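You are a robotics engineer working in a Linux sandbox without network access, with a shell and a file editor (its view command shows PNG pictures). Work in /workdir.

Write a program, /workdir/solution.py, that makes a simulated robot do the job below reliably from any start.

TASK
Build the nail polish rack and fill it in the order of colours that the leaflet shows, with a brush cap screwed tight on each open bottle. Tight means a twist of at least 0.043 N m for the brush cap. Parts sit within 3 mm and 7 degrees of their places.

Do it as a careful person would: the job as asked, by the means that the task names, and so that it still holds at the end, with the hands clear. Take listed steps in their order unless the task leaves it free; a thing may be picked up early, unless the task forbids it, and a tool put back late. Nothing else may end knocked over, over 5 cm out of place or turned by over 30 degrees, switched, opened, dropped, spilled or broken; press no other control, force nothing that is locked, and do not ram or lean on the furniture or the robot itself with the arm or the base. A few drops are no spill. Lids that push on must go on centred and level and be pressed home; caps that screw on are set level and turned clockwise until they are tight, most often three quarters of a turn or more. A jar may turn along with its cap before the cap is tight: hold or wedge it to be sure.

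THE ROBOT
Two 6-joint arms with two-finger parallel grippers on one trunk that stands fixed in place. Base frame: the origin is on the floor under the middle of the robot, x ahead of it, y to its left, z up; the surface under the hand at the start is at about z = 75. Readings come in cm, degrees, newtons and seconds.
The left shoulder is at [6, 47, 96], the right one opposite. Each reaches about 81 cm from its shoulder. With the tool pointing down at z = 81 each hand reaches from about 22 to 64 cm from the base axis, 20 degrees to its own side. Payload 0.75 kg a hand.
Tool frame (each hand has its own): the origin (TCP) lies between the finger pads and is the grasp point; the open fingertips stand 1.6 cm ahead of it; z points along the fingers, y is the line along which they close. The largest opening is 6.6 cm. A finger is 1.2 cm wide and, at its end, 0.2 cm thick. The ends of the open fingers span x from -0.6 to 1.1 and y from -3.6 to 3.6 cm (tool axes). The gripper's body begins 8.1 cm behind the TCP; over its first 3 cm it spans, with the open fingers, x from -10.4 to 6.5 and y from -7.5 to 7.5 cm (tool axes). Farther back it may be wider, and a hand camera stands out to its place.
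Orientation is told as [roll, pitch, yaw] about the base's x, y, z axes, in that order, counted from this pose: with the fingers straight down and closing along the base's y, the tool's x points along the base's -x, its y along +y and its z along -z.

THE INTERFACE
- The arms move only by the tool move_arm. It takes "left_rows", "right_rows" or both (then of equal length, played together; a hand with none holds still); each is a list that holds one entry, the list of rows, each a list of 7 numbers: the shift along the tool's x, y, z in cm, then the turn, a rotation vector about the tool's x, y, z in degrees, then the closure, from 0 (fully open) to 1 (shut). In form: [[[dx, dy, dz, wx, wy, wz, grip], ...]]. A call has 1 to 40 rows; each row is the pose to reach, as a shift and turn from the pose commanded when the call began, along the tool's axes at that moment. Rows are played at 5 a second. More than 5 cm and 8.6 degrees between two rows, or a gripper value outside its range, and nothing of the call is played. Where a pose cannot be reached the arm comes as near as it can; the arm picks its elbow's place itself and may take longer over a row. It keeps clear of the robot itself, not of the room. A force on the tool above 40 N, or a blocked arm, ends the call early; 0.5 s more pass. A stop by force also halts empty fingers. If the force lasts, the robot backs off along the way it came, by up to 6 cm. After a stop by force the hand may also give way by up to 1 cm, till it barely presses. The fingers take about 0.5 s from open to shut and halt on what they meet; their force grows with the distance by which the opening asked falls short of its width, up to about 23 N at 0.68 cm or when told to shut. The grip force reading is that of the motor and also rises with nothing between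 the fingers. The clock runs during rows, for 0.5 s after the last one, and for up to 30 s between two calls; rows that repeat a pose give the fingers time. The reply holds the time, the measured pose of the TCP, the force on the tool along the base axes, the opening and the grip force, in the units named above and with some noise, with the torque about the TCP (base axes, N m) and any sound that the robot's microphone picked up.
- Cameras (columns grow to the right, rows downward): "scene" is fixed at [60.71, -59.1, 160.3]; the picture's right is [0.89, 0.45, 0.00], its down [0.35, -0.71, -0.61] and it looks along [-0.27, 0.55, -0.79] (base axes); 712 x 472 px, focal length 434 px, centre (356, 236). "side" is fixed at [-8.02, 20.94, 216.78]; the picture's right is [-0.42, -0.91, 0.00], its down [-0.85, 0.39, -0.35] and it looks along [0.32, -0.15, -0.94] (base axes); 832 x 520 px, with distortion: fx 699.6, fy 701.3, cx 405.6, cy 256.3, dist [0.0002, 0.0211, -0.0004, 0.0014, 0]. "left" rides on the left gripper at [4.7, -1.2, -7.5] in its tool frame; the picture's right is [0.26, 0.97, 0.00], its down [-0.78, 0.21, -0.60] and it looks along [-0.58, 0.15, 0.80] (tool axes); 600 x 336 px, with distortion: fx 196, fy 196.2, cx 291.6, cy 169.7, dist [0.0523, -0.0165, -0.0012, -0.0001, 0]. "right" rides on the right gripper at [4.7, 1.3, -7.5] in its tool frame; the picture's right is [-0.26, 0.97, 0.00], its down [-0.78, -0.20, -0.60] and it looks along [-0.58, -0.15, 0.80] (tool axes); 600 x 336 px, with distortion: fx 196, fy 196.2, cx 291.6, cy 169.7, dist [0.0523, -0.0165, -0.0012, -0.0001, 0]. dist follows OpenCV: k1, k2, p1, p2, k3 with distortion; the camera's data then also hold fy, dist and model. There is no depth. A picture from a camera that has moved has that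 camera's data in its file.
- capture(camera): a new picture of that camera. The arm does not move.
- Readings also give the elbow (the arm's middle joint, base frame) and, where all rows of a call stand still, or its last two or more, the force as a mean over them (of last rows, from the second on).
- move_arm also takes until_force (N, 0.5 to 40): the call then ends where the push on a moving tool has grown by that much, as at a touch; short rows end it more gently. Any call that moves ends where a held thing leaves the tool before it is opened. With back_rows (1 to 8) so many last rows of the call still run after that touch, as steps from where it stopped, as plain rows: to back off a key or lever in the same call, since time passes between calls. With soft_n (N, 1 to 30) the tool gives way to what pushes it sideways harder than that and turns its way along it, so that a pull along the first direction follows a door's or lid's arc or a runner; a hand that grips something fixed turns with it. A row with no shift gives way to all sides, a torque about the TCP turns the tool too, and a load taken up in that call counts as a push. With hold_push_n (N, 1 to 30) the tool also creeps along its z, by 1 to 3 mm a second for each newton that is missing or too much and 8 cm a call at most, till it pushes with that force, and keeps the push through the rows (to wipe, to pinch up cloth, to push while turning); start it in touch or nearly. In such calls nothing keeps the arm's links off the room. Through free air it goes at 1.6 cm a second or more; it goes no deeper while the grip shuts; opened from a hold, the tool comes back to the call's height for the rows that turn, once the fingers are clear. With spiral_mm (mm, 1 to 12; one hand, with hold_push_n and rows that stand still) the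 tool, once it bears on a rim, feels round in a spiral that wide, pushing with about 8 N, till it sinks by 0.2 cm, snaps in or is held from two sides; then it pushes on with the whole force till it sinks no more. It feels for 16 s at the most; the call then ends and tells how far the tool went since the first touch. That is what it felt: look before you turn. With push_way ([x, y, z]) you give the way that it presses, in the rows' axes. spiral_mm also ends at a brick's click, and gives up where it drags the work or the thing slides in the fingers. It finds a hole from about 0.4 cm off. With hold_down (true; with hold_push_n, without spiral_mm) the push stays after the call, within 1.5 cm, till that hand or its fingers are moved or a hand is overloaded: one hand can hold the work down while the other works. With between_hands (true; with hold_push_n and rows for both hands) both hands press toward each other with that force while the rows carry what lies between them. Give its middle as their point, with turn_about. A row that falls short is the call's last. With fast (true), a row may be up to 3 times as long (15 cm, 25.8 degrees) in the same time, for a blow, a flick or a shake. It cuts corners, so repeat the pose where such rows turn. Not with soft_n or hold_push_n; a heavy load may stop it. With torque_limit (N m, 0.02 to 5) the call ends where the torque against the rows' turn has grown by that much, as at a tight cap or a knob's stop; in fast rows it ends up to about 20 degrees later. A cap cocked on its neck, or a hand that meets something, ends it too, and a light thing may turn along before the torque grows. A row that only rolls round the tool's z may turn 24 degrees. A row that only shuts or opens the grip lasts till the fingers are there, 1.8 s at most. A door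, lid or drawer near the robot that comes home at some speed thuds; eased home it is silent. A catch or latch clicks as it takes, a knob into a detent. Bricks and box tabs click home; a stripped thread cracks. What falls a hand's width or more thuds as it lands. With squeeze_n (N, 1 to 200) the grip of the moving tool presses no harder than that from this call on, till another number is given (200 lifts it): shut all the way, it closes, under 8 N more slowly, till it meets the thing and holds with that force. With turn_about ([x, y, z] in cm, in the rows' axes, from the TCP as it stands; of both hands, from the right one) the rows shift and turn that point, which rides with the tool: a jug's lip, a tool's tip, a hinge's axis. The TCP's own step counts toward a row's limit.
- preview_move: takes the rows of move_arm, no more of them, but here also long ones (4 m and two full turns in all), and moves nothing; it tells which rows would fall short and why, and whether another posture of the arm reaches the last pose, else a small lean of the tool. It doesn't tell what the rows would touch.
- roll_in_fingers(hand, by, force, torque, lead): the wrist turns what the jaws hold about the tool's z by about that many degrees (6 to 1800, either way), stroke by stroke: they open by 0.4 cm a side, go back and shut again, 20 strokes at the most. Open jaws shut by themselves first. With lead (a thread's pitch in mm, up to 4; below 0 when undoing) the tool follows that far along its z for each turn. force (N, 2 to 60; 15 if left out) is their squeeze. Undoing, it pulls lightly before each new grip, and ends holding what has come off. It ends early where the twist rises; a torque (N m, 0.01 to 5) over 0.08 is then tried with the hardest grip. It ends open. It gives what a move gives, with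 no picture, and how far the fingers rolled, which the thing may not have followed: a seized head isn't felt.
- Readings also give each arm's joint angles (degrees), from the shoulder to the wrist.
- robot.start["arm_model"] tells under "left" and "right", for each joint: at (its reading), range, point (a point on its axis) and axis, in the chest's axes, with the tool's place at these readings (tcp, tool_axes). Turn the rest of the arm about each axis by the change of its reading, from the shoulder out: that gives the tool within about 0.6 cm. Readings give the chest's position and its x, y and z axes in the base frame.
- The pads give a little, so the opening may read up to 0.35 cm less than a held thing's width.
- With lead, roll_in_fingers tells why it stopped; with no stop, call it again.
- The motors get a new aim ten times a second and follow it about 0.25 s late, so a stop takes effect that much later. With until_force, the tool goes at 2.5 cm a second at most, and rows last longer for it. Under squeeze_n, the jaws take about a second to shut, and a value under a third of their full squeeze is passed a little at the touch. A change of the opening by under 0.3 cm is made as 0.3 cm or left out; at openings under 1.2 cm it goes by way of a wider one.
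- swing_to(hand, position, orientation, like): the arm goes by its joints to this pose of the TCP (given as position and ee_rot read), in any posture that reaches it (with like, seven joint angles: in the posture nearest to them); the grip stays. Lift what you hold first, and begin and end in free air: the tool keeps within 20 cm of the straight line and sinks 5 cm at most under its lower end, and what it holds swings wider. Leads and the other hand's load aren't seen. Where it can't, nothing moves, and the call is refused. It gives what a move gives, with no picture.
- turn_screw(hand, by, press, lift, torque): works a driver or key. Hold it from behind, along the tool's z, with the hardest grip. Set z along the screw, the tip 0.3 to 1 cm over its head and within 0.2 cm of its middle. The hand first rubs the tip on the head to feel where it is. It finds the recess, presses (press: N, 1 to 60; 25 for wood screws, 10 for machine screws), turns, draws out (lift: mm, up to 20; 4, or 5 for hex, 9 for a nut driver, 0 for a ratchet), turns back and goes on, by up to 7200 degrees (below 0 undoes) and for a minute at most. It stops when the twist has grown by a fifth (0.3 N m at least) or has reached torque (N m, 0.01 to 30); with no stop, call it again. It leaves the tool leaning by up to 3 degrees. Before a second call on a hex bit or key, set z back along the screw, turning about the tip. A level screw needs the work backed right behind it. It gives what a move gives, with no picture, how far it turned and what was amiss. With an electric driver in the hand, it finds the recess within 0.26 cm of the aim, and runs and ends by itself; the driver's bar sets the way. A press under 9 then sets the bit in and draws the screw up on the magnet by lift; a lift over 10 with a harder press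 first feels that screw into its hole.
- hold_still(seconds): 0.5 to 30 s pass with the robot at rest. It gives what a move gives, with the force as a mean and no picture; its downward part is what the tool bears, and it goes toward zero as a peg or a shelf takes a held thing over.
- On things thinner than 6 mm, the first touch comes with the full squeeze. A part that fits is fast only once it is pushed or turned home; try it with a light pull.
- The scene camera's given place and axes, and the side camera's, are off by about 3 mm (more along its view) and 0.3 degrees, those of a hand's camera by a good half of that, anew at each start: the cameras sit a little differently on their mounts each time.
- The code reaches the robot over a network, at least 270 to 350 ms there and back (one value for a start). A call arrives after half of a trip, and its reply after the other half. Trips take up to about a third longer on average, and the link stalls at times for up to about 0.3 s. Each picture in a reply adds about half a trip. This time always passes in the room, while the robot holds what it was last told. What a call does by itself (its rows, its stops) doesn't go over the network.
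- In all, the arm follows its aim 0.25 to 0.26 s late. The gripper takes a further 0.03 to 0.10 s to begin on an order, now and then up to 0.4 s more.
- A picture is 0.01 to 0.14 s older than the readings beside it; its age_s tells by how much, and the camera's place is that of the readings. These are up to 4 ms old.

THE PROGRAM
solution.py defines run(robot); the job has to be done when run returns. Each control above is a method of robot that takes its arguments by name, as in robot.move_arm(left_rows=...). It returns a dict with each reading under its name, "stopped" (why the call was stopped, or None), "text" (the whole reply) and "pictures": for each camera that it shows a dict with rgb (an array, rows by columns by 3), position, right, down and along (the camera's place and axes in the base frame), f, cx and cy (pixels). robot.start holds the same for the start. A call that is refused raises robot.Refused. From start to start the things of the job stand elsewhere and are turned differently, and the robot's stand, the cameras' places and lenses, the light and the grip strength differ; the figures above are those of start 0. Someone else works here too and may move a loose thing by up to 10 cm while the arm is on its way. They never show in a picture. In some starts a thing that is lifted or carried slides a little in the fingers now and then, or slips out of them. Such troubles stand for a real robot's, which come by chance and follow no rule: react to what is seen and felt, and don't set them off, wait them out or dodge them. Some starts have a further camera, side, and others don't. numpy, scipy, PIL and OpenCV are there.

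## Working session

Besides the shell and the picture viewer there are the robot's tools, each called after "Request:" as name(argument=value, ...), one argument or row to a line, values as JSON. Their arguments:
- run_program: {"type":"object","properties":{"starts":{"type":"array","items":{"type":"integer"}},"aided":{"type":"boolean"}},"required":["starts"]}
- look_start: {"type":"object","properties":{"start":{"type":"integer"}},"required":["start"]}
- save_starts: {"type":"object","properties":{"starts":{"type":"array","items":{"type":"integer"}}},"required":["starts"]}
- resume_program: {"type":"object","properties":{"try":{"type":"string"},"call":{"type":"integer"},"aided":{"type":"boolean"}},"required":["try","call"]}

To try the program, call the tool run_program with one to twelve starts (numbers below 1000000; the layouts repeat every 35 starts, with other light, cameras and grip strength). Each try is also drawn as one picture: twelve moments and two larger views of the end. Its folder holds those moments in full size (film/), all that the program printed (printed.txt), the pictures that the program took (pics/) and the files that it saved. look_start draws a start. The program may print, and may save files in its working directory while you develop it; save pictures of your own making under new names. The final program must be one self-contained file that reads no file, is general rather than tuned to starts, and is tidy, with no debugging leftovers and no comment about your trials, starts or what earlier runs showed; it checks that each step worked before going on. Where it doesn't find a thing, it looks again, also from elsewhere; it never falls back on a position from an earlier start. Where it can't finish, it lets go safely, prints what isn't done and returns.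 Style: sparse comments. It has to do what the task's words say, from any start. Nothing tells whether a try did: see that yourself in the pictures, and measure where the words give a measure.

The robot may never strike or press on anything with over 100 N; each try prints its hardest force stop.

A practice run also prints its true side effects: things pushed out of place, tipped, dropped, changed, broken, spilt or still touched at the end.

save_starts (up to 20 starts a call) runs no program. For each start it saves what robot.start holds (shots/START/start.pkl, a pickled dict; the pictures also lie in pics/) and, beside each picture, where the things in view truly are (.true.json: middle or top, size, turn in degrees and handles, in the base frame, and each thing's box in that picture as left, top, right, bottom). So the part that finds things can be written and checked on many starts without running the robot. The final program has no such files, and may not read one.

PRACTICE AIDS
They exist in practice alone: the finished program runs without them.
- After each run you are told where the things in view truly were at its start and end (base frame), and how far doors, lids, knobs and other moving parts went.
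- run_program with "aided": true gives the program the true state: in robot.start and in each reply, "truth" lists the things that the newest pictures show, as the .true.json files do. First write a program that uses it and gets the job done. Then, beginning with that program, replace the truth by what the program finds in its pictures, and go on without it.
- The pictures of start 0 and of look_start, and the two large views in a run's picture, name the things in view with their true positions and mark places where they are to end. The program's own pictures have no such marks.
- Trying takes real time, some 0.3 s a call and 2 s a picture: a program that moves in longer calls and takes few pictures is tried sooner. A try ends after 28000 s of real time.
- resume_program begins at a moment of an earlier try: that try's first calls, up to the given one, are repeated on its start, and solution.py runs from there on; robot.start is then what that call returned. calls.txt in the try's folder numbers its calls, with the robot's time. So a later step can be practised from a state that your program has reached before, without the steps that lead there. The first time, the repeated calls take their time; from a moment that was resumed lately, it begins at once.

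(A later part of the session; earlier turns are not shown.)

View /workdir/v/a.png

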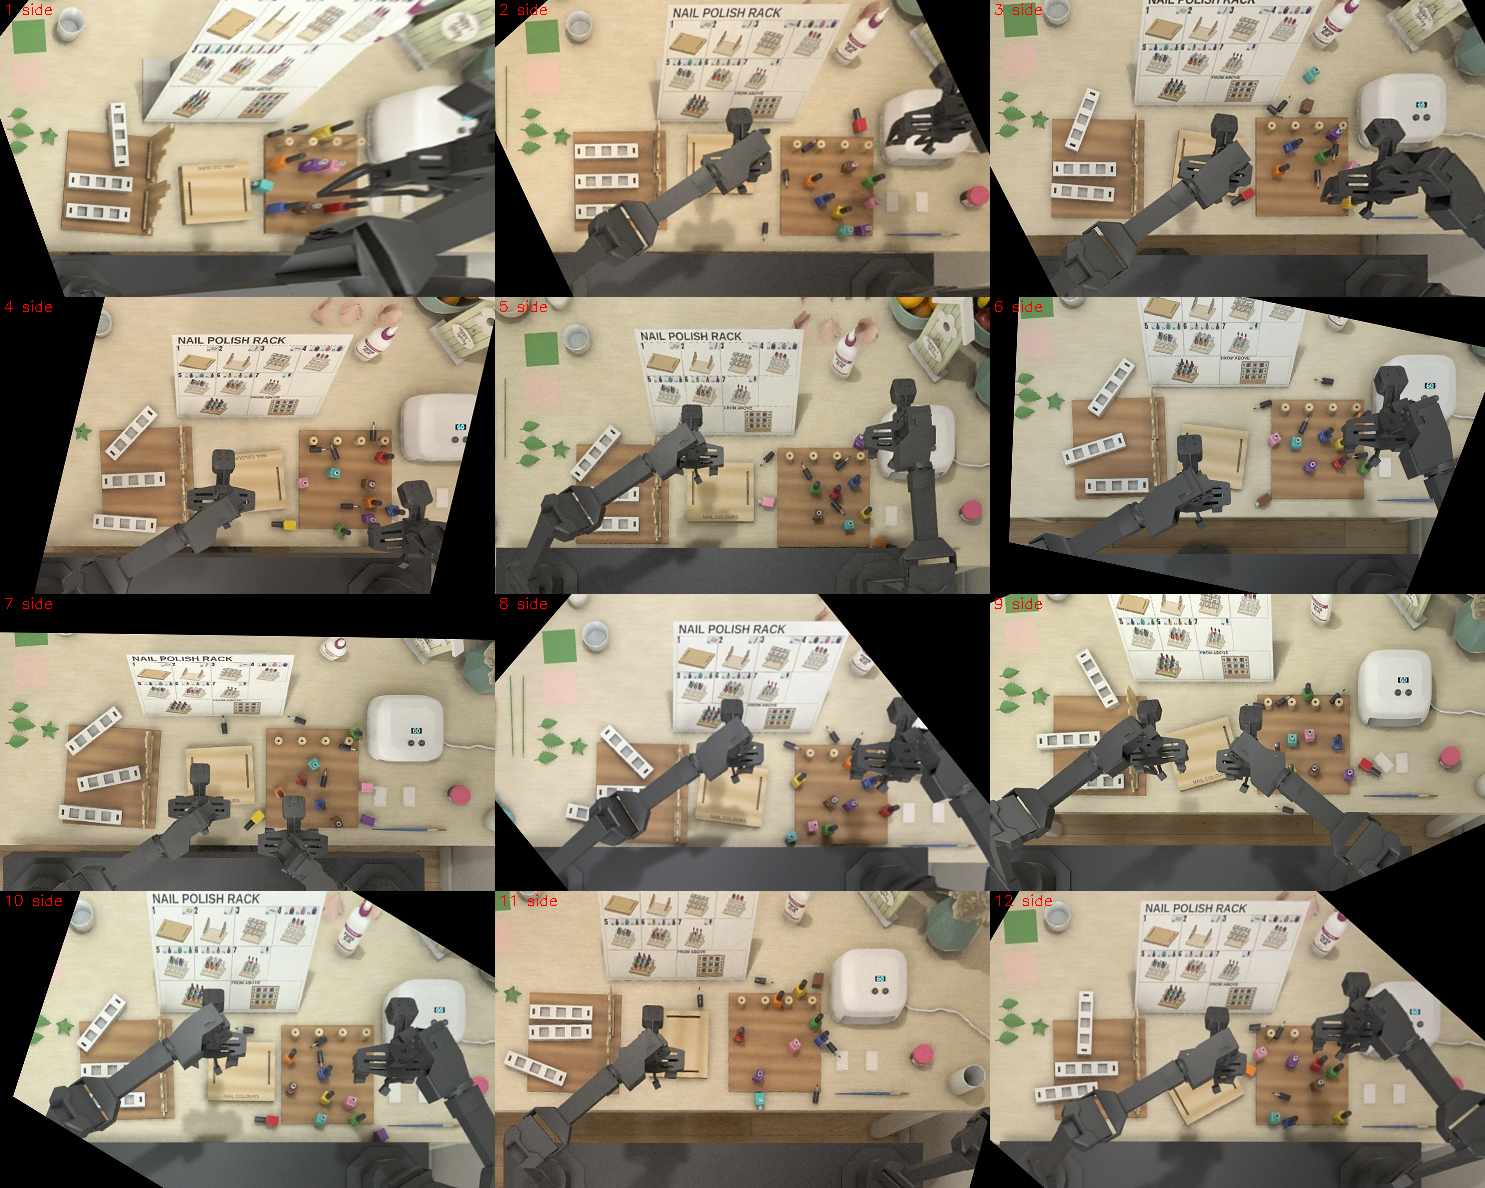

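```bash
cd /workdir; wc -l parts/*.py src/*.py
```

```text
  178 parts/a_math.py
  159 parts/b_shapes.py
   58 parts/c_gripper.py
  138 parts/d_filter.py
  244 parts/e_vision.py
  229 parts/f_arm.py
  205 parts/g_world.py
   70 parts/h_find.py
  119 parts/i_plan.py
  178 parts/j_handle.py
   50 src/exp2.py
   57 src/exp3.py
   40 src/exp4.py
   43 src/harness.py
   35 src/kin.py
   62 src/vis0.py
   51 src/x1.py
   16 src/x2.py
   13 src/x3.py
    6 src/x4.py
   20 src/x5.py
   75 src/xc.py
    6 src/xd.py
 2052 total
```

```bash
cd /workdir; cat parts/a_math.py parts/b_shapes.py parts/c_gripper.py parts/d_filter.py
```

```text
"""Builds the nail polish rack, fills it as the leaflet shows and screws the brush caps on.

Lengths are in cm and angles in degrees. Poses are 4 x 4 matrices.
"""
import copy
import itertools

import cv2
import numpy as np

cv2.setNumThreads(1)

EX, EY, UP = np.eye(3)
RAD = np.pi / 180
FINGERS_DOWN = np.diag([-1.0, 1.0, -1.0])


class Failed(Exception):
    """A step did not work out."""


# ---------------------------------------------------------------- poses

def unit(v):
    return v / (np.linalg.norm(v, axis=-1, keepdims=True) + 1e-12)


def norm(v):
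    return float(np.linalg.norm(v))


def dots(a, b):
    return np.einsum('...i,...i->...', a, b)


def cross(a, b):
    a, b = np.asarray(a), np.asarray(b)
    return a[..., [1, 2, 0]] * b[..., [2, 0, 1]] - a[..., [2, 0, 1]] * b[..., [1, 2, 0]]


def angle(a, b):
    return float(np.arccos(np.clip(unit(a) @ unit(b), -1, 1)) / RAD)


def wrap(a, period=360):
    return (a + period / 2) % period - period / 2


def turn(v):
    return cv2.Rodrigues(np.asarray(v, float) * RAD)[0]


def turn_of(R):
    return cv2.Rodrigues(np.ascontiguousarray(R))[0].ravel() / RAD


def rx(a):
    return turn([a, 0, 0])


def ry(a):
    return turn([0, a, 0])


def rz(a):
    return turn([0, 0, a])


def pose(R=None, p=(0, 0, 0)):
    T = np.eye(4)
    if R is not None:
        T[:3, :3] = R
    T[:3, 3] = p
    return T


def shift(*p):
    return pose(None, p if len(p) == 3 else p[0])


def flat(x, y, z, yaw):
    return pose(rz(yaw), (x, y, z))


def yaw_of(T):
    return float(np.arctan2(T[1, 0], T[0, 0]) / RAD)


def inv(T):
    return pose(T[:3, :3].T, -T[:3, :3].T @ T[:3, 3])


def apply(T, points):
    return np.asarray(points) @ T[:3, :3].T + T[:3, 3]


def twist(x):
    return pose(turn(x[3:]), x[:3])


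def untwist(T):
    return np.r_[T[:3, 3], turn_of(T[:3, :3])]


def gap(A, B):
    """Distance and angle between two poses."""
    d = untwist(inv(A) @ B)
    return norm(d[:3]), norm(d[3:])


def between(A, B, share):
    return A @ twist(share * untwist(inv(A) @ B))


def adjoint(T):
    A = np.zeros((6, 6))
    A[:3, :3] = A[3:, 3:] = T[:3, :3]
    A[:3, 3:] = cross(T[:3, 3], T[:3, :3].T).T * RAD
    return A


def frame(z, x):
    """Rotation with its z axis along z and its x axis as near to x as can be."""
    z = unit(np.asarray(z, float))
    y = unit(cross(z, x))
    return np.array([cross(y, z), y, z]).T


def heading(a):
    return np.array([np.cos(a * RAD), np.sin(a * RAD), 0.0])


# ---------------------------------------------------------------- arm kinematics

UPPER_ARM, FOREARM, HAND, BEND = 30.585, 30.0, 19.97, 11.227
SHOULDER = {'left': np.array([6.0, 47, 96]), 'right': np.array([6.0, -47, 96])}
JOINT_LOW = np.array([-170, -95, BEND + 18, -130, 10, -168])
JOINT_HIGH = np.array([170, 66, 165, 130, 121, 168])


def links(q):
    """Tool pose, joint axes and points on these axes, all from the shoulder."""
    A = rz(q[0])
    F = A @ ry(q[1] + q[2])
    rolled = F @ rz(q[3])
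    R = rolled @ ry(q[4]) @ rz(q[5])
    elbow = UPPER_ARM * (A @ ry(q[1] + BEND))[:, 2]
    wrist = elbow + FOREARM * F[:, 2]
    axes = np.array([UP, A[:, 1], A[:, 1], F[:, 2], rolled[:, 1], R[:, 2]])
    return pose(R, wrist + HAND * R[:, 2]), axes, np.array([0 * UP, 0 * UP, elbow, wrist, wrist, wrist])


def forward(q):
    return links(q)[0]


def inverse(T):
    w = T[:3, 3] - HAND * T[:3, 2]
    c = (w @ w - UPPER_ARM ** 2 - FOREARM ** 2) / (2 * UPPER_ARM * FOREARM)
    if abs(c) > 1:
        return None
    bend = np.arccos(c)
    lean = np.arctan2(np.hypot(w[0], w[1]), w[2]) - np.arctan2(FOREARM * np.sin(bend), UPPER_ARM + FOREARM * c)
    waist = np.arctan2(w[1], w[0])
    M = (rz(waist / RAD) @ ry((lean + bend) / RAD)).T @ T[:3, :3]
    q = [waist, lean - BEND * RAD, bend + BEND * RAD, np.arctan2(M[1, 2], M[0, 2]),
         np.arccos(min(1.0, max(-1.0, M[2, 2]))), np.arctan2(M[2, 1], -M[2, 0])]
    return np.array(q) / RAD


def weight_torques(q):
    """Rough torque (N m) that the arm's own weight puts on each joint."""
    T, axes, points = links(q)
    elbow, wrist = points[2], points[3]
    centres = np.array([0.7 * elbow, (elbow + wrist) / 2, wrist + 9 * T[:3, 2]])
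    masses = np.array([[0, 0, 0], [0.8, 0.75, 0.9], [0, 0.75, 0.9], [0, 0, 0.9], [0, 0, 0.9], [0, 0, 0]])
    levers = (masses[:, :, None] * (centres - points[:, None])).sum(1)
    return dots(cross(levers, -0.0981 * UP), axes)


# ---------------------------------------------------------------- shapes

TABLE, TRAY_TOP, TRAY_HALF = 75.0, 75.6, (15.0, 14.0)
SLOT_X, SLOT_Y, BASE_TOP = 8.2, (-3.85, 6.25), 0.75
ROW_PITCH, ROW_RISE, POCKET_PITCH = 4.7, 2.6, 4.8
SIDE_STEP, TAB_HALF, TAB_HEIGHT, SIDE_FOOT, TONGUE_HALF = 0.4, 0.8, 1.4, -3.4, 5.0
POCKET_DEPTH = 1.2
BODY_HALF, BODY_HEIGHT, BODY_CORNER = 1.35, 3.55, 0.35
NECK_RADIUS, BORE_RADIUS, NECK_TOP = 0.6, 0.35, 4.8
CAP_RADIUS, CAP_TOP_RADIUS, CAP_LENGTH, BRUSH_TIP, CAP_SEAT = 0.9, 0.78, 3.4, -2.4, 3.7
BRIGHTER, DARKER, EITHER = 1, -1, 2
ALL_ROUND, SQUARE = range(0, 360, 15), (0, 90, 180, 270)


class Shape:
    """Solids (middle, half size, radius of the upright corners) and points along the edges that show."""

    def __init__(self, solids, edges=()):
        self.solids = np.array(solids, float)
        self.edges = np.vstack(edges) if len(edges) else np.zeros((0, 16))
        self.skin = np.vstack([skin_of(s) for s in self.solids])


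def solid(x, y, z, corner=0.0):
    return [*np.mean([x, y, z], 1), *np.ptp([x, y, z], axis=1) / 2, corner]


def rod(radius, z, x=0.0, y=0.0):
    return solid((x - radius, x + radius), (y - radius, y + radius), z, radius)


def skin_of(s, step=0.7):
    """Points all over the surface of a solid."""
    step = max(step, s[3:6].max() / 10)
    grid = np.stack(np.meshgrid(*[np.linspace(-1, 1, 2 + int(2 * h / step)) for h in s[3:6]]), -1).reshape(-1, 3)
    points = grid[np.abs(grid).max(1) > 0.999] * s[3:6]
    core = np.clip(points[:, :2], s[6] - s[3:5], s[3:5] - s[6])
    out = points[:, :2] - core
    points[:, :2] = core + unit(out) * np.minimum(np.linalg.norm(out, axis=1, keepdims=True), s[6])
    return points + s[:3]


def edge(a, b, face, other, step, radius=0.0, crease=0, outline=EITHER, paint=0):
    """Points along an edge between two faces. crease and outline tell how the inner side compares
    with the outer one when both faces show, or only one; paint is the kind of colour inside."""
    a, b = np.array(a, float), np.array(b, float)
    length = norm(b - a)
    trim = min(0.12, length / 4)
    count = max(1, round((length - 2 * trim) / step))
    share = (trim + (np.arange(count) + 0.5) / count * (length - 2 * trim)) / length
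    rows = np.empty((count, 16))
    rows[:, :3] = a + share[:, None] * (b - a)
    rows[:, 3:] = [*unit(b - a), *face, *other, 0, crease, outline, paint]
    rows[:, 12] = np.interp(share, (0, 1), np.broadcast_to(radius, 2))
    return rows


def rim(x, y, z, step, facing=1, hole=False, **looks):
    """The four edges of a level rectangle."""
    corners = [(x[0], y[0], z), (x[1], y[0], z), (x[1], y[1], z), (x[0], y[1], z)]
    walls = np.array([-EY, EX, EY, -EX]) * (-1 if hole else 1)
    return np.vstack([edge(corners[i], corners[(i + 1) % 4], facing * UP, walls[i], step, **looks) for i in range(4)])


def uprights(x, y, z, step, **looks):
    return np.vstack([edge((x * i, y * j, z[0]), (x * i, y * j, z[1]), EX * i, EY * j, step, **looks)
                      for i in (-1, 1) for j in (-1, 1)])


def ring(radius, z, count, facing=1, hole=False, **looks):
    rows = []
    for a in np.arange(count) * 360 / count:
        out, along = heading(a), heading(a + 90) * 0.01
        at = out * radius + z * UP
        rows.append(edge(at - along, at + along, facing * UP, -out if hole else out, 1, **looks))
    return np.vstack(rows)


def hole(x, y, z, step):
    return rim(x, y, z, step, hole=True, crease=BRIGHTER, outline=BRIGHTER)


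def both(h):
    return -h, h


def base_shape():
    x, y = both(10), both(8.8)
    slots = [hole((s - 0.33, s + 0.33), SLOT_Y, BASE_TOP, 0.35) for s in both(SLOT_X)]
    return Shape([solid(x, y, both(BASE_TOP))],
                 slots + [rim(x, y, BASE_TOP, 0.6, crease=BRIGHTER), rim(x, y, -BASE_TOP, 0.9, -1, outline=DARKER)])


def tray_shape(fittings):
    x, y = both(TRAY_HALF[0]), both(TRAY_HALF[1])
    return Shape([solid(x, y, (-0.6, 0)), *fittings],
                 [rim(x, y, 0, 0.7, outline=DARKER), rim(x, y, -0.6, 0.7, -1, outline=DARKER)])


def tier_shape():
    x, y = both(9.4), both(2.1)
    pockets = [hole((c - 1.4, c + 1.4), both(1.4), 0.8, 0.35) for c in (-POCKET_PITCH, 0, POCKET_PITCH)]
    holes = [hole((c - 0.35, c + 0.35), both(0.85), 0.8, 0.3) for c in both(SLOT_X)]
    return Shape([solid(x, y, both(0.8))],
                 pockets + holes + [rim(x, y, 0.8, 0.5, crease=BRIGHTER), rim(x, y, -0.8, 0.9, -1)])


def side_shape():
    x, end = both(0.3), 1.5 * ROW_PITCH
    solids = [solid(x, both(TONGUE_HALF), (-4.4, SIDE_FOOT))]
    path = [(-TONGUE_HALF, -4.4), (-TONGUE_HALF, SIDE_FOOT), (-end, SIDE_FOOT)]
    for row in (-1, 0, 1):
        y, z = row * ROW_PITCH, SIDE_STEP + row * ROW_RISE
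        solids += [solid(x, (y - ROW_PITCH / 2, y + ROW_PITCH / 2), (SIDE_FOOT, z)),
                   solid(x, (y - TAB_HALF, y + TAB_HALF), (z, z + TAB_HEIGHT))]
        path += [(y - ROW_PITCH / 2, z), (y - TAB_HALF, z), (y - TAB_HALF, z + TAB_HEIGHT),
                 (y + TAB_HALF, z + TAB_HEIGHT), (y + TAB_HALF, z), (y + ROW_PITCH / 2, z)]
    path += [(end, SIDE_FOOT), (TONGUE_HALF, SIDE_FOOT), (TONGUE_HALF, -4.4)]
    edges = []
    for a, b in zip(path, path[1:] + path[:1]):
        out = unit(np.array([0, a[1] - b[1], b[0] - a[0]]))
        edges += [edge((0.3 * s, *a), (0.3 * s, *b), out, s * EX, 0.35, crease=EITHER) for s in (-1, 1)]
    return Shape(solids, edges)


def cap_parts(z):
    top, looks = z + CAP_LENGTH, dict(outline=DARKER, paint=2)
    wall = uprights(0, 0, (z, top), 0.16, radius=(CAP_RADIUS, CAP_TOP_RADIUS), **looks)
    return [rod(CAP_RADIUS, (z, top))], [wall, ring(CAP_TOP_RADIUS, top, 18, **looks), ring(CAP_RADIUS, z, 18, -1, **looks)]


def cap_shape():
    solids, edges = cap_parts(0)
    brush = uprights(0, 0, (BRUSH_TIP, BRUSH_TIP + 1), 0.13, radius=(0.12, 0.18), outline=DARKER)
    return Shape(solids + [rod(0.17, (BRUSH_TIP, 0))], edges + [brush])


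def bottle_shape(capped):
    core = BODY_HALF - BODY_CORNER
    solids = [solid(both(BODY_HALF), both(BODY_HALF), (0, BODY_HEIGHT), BODY_CORNER)]
    edges = [uprights(core, core, (0.25, BODY_HEIGHT - 0.2), 0.2, radius=BODY_CORNER, paint=1)]
    for (z, r, facing), a in itertools.product(((0.2, 0.2, -1), (BODY_HEIGHT - 0.12, 0.12, 1)), SQUARE):
        middle, along = heading(a) * (BODY_HALF - r) + z * UP, heading(a + 90) * core
        edges.append(edge(middle - along, middle + along, facing * UP, heading(a), 0.2, radius=r, paint=1))
    if capped:
        more, others = cap_parts(CAP_SEAT)
        return Shape(solids + more, edges + others)
    edges += [ring(BORE_RADIUS, NECK_TOP, 12, hole=True, crease=BRIGHTER, outline=BRIGHTER), ring(NECK_RADIUS, NECK_TOP, 16),
              uprights(0, 0, (BODY_HEIGHT + 0.25, NECK_TOP), 0.2, radius=NECK_RADIUS)]
    return Shape(solids + [rod(NECK_RADIUS, (BODY_HEIGHT, NECK_TOP))], edges)


BASE, TIER, SIDE, CAP = base_shape(), tier_shape(), side_shape(), cap_shape()
BOTTLE = {capped: bottle_shape(capped) for capped in (False, True)}
HOLDERS = [(x, -11.4) for x in both(7.6)]
TRAY = {'left': tray_shape([solid((x - 5.8, x + 5.8), (y + 0.35 * s, y + s), (0, 1.1)) for x, y in HOLDERS for s in (-1, 1)]),
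        'right': tray_shape([rod(1.25, (0, 3.0), 11.3, y) for y in (-10.5, -3.5, 3.5, 10.5)])}


# ---------------------------------------------------------------- gripper

OPEN, TIP, PAD_X = 6.6, 1.65, 0.3
# Cross-sections of a finger: z, its two x limits, and how far its inner and outer face stand off the gap.
FINGER = np.array([[TIP, -0.2, 0.85, 0.0, 0.2], [-1.5, -1.25, 1.5, 0.2, 1.45], [-3.4, -1.9, 1.9, 0.35, 2.3],
                   [-4.6, -2.3, 2.6, 0.4, 2.7], [-6.5, -2.6, 2.7, 0.4, 3.0]])
FINGER_LINES = np.array([[[0.85, 0.03, TIP], [1.48, 1.43, -1.5]], [[-0.17, 0.01, TIP], [-1.22, 0.28, -1.5]]])
HAND_SOLIDS = np.array([solid(both(2.6), both(7.5), (-9.6, -6.5)), solid((3.4, 6.4), both(2.6), (-10.5, -6.4)),
                        solid((-10.5, -2.6), both(2.7), (-13.2, -8.1)), solid(both(3.4), both(3.8), (-15, -9.6)),
                        solid(both(3.0), both(3.0), (-23, -15))])
HAND_SKIN = np.vstack([skin_of(s, 1.7) for s in HAND_SOLIDS])


def finger_section(z):
    return np.array([np.interp(-z, -FINGER[:, 0], FINGER[:, k]) for k in range(1, 5)])


def finger_skin():
    points = []
    for z in (TIP, 1.3, 0.9, 0.4, -0.2, -0.8, -1.5, -2.1, -2.7, -3.4, -4, -4.6, -5.5, -6.5):
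        x0, x1, y0, y1 = finger_section(z)
        xs = np.linspace(x0, x1, 2 + int((x1 - x0) / 0.9))
        points += [(x, y, z) for x in xs for y in (y0, y1)]
        points += [(x, (y0 + y1) / 2, z) for x in (x0, x1) if y1 - y0 > 1]
    return np.array(points)


FINGER_SKIN = finger_skin()


def both_fingers(points, width):
    one = points + EY * width / 2
    return np.vstack([one, one * (1, -1, 1)])


def gripper_skin(width):
    return np.vstack([both_fingers(FINGER_SKIN, width), HAND_SKIN])


def gripper_solids(width):
    solids = list(HAND_SOLIDS)
    cuts = (TIP, 0.7, -0.4, -1.6, -3.0, -6.5)
    for front, back in zip(cuts, cuts[1:]):
        x0, x1, _, y = finger_section(back)
        solids += [solid((x0, x1), (s * width / 2, s * (width / 2 + y)), (back, front)) for s in (-1, 1)]
    return np.array(solids)


def finger_edges():
    """The outlines by which a hand's camera finds its own open fingers."""
    edges = []
    for s in (-1, 1):
        outer, inner = (FINGER_LINES + EY * OPEN / 2) * (1, s, 1)
        edges += [edge(a, b, out, out, 0.12, outline=DARKER)
                  for a, b, out in ((*outer, s * EY), (*inner, -s * EY - EX), (outer[0], inner[0], UP))]
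    return np.vstack(edges)


# ---------------------------------------------------------------- what is known, and how well

class Filter:
    """One Kalman filter over the errors of the arms, the cameras and the poses of all things."""

    SIZE = 260

    def __init__(self):
        self.x = np.zeros(self.SIZE)
        self.P = np.zeros((self.SIZE, self.SIZE))
        self.used = 0

    def block(self, spread):
        part = slice(self.used, self.used + len(spread))
        self.used = part.stop
        self.restart(part, np.diag(np.square(spread)))
        return part

    def restart(self, part, covariance):
        self.x[part] = self.P[part] = self.P[:, part] = 0
        self.P[part, part] = covariance

    def fade(self, part, keep, spread):
        self.x[part] *= keep
        self.P[part] *= keep
        self.P[:, part] *= keep
        self.P[part, part] += np.diag(np.square(spread)) * (1 - keep ** 2)

    def own(self, part, T):
        """How a frame at T moves in the world with its six errors."""
        J = np.zeros((6, self.SIZE))
        J[:, part] = adjoint(T)
        return J


def spread_about(T, axes, spread):
    """Covariance of the pose T in its own frame, from spreads along and about other axes."""
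    A = adjoint(pose(T[:3, :3].T @ axes))
    return A @ np.diag(np.square(spread)) @ A.T


class Thing:
    """A rigid thing. It lies in the world, or rides on a holder: a hand or the rack's base."""

    likeness = None

    def __init__(self, known, kind, shape, T, spread, colour=None):
        self.known, self.kind, self.shape, self.colour = known, kind, shape, colour
        self.part = known.block(np.ones(6))
        self.holder, self.anchor = None, T
        self.seated = False
        self.put(T, spread)

    def __str__(self):
        return f'{self.colour} {self.kind}' if self.colour else self.kind

    @property
    def local(self):
        return self.anchor @ twist(self.known.x[self.part])

    @property
    def T(self):
        return self.local if self.holder is None else self.holder.T @ self.local

    @property
    def at(self):
        return self.T[:3, 3]

    def jacobian(self):
        J = self.known.own(self.part, self.T)
        return J if self.holder is None else J + self.holder.jacobian()

    def put(self, T, spread, holder=None):
        """Start anew from the pose T; it and its spread are told in the holder's axes."""
        self.holder, self.anchor = holder, T
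        self.known.restart(self.part, spread_about(T, np.eye(3), spread))

    def doubt(self, spread):
        self.known.P[self.part, self.part] += spread_about(self.local, np.eye(3), spread)

    def hand_over(self, holder):
        """Change the holder and keep what is known of the pose."""
        known, T = self.known, self.T
        B = adjoint(inv(T)) @ (self.jacobian() - (0 if holder is None else holder.jacobian()))
        known.P[self.part] = B @ known.P
        known.P[:, self.part] = known.P @ B.T
        known.x[self.part] = 0
        self.holder, self.anchor = holder, T if holder is None else inv(holder.T) @ T

    def spread_from(self, other, point):
        """How unsure a point of this thing is, as seen from another frame."""
        B = adjoint(inv(self.T @ shift(point))) @ (self.jacobian() - other.jacobian())
        return np.sqrt(np.maximum(np.diag(B @ self.known.P @ B.T), 0))


class Solids:
    """Many solids in the world, to measure distances and to block rays."""

    def __init__(self, placed):
        placed = [(T, s) for T, s in placed if len(s)]
        self.R = np.concatenate([np.broadcast_to(T[:3, :3], (len(s), 3, 3)) for T, s in placed])
        self.middle = np.vstack([apply(T, s[:, :3]) for T, s in placed])
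        self.half = np.vstack([s[:, 3:6] for _, s in placed])
        self.corner = np.concatenate([s[:, 6] for _, s in placed])
        extent = (np.abs(self.R) * self.half[:, None]).sum(2)
        self.low, self.high = self.middle - extent, self.middle + extent

    def near(self, low, high):
        return np.flatnonzero(((self.low < high) & (self.high > low)).all(1))

    def distance(self, points, most=2.0):
        """Signed distance of each point from the nearest solid, counted up to most."""
        k = self.near(points.min(0) - most, points.max(0) + most)
        found = np.full(len(points), float(most))
        k_at, p_at = np.nonzero(((points > self.low[k, None] - most) & (points < self.high[k, None] + most)).all(2))
        if len(p_at):
            k = k[k_at]
            d = np.abs(np.einsum('ni,nij->nj', points[p_at] - self.middle[k], self.R[k])) - self.half[k]
            x, y = d[:, 0] + self.corner[k], d[:, 1] + self.corner[k]
            side = np.hypot(np.maximum(x, 0), np.maximum(y, 0)) + np.minimum(np.maximum(x, y), 0) - self.corner[k]
            d = np.hypot(np.maximum(side, 0), np.maximum(d[:, 2], 0)) + np.minimum(np.maximum(side, d[:, 2]), 0)
            np.minimum.at(found, p_at, d)
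        return found

    def hide(self, eye, points, spare=0.15):
        """Which points cannot be seen from the eye."""
        k = self.near(np.minimum(points.min(0), eye), np.maximum(points.max(0), eye))
        half = self.half[k] - 0.05 - 0.3 * self.corner[k, None] * (1, 1, 0)
        start = np.einsum('ki,kij->kj', eye - self.middle[k], self.R[k])
        outside = (np.abs(start) > half).any(1)
        k, half, start = k[outside], half[outside, None], start[outside, None]
        ray = points - eye
        step = 1 / (ray @ self.R[k] + 1e-9)
        a, b = (-half - start) * step, (half - start) * step
        enter, leave = np.minimum(a, b).max(2), np.maximum(a, b).min(2)
        return ((enter < leave) & (leave > 0) & (enter < 1 - spare / np.linalg.norm(ray, axis=1))).any(0)
```

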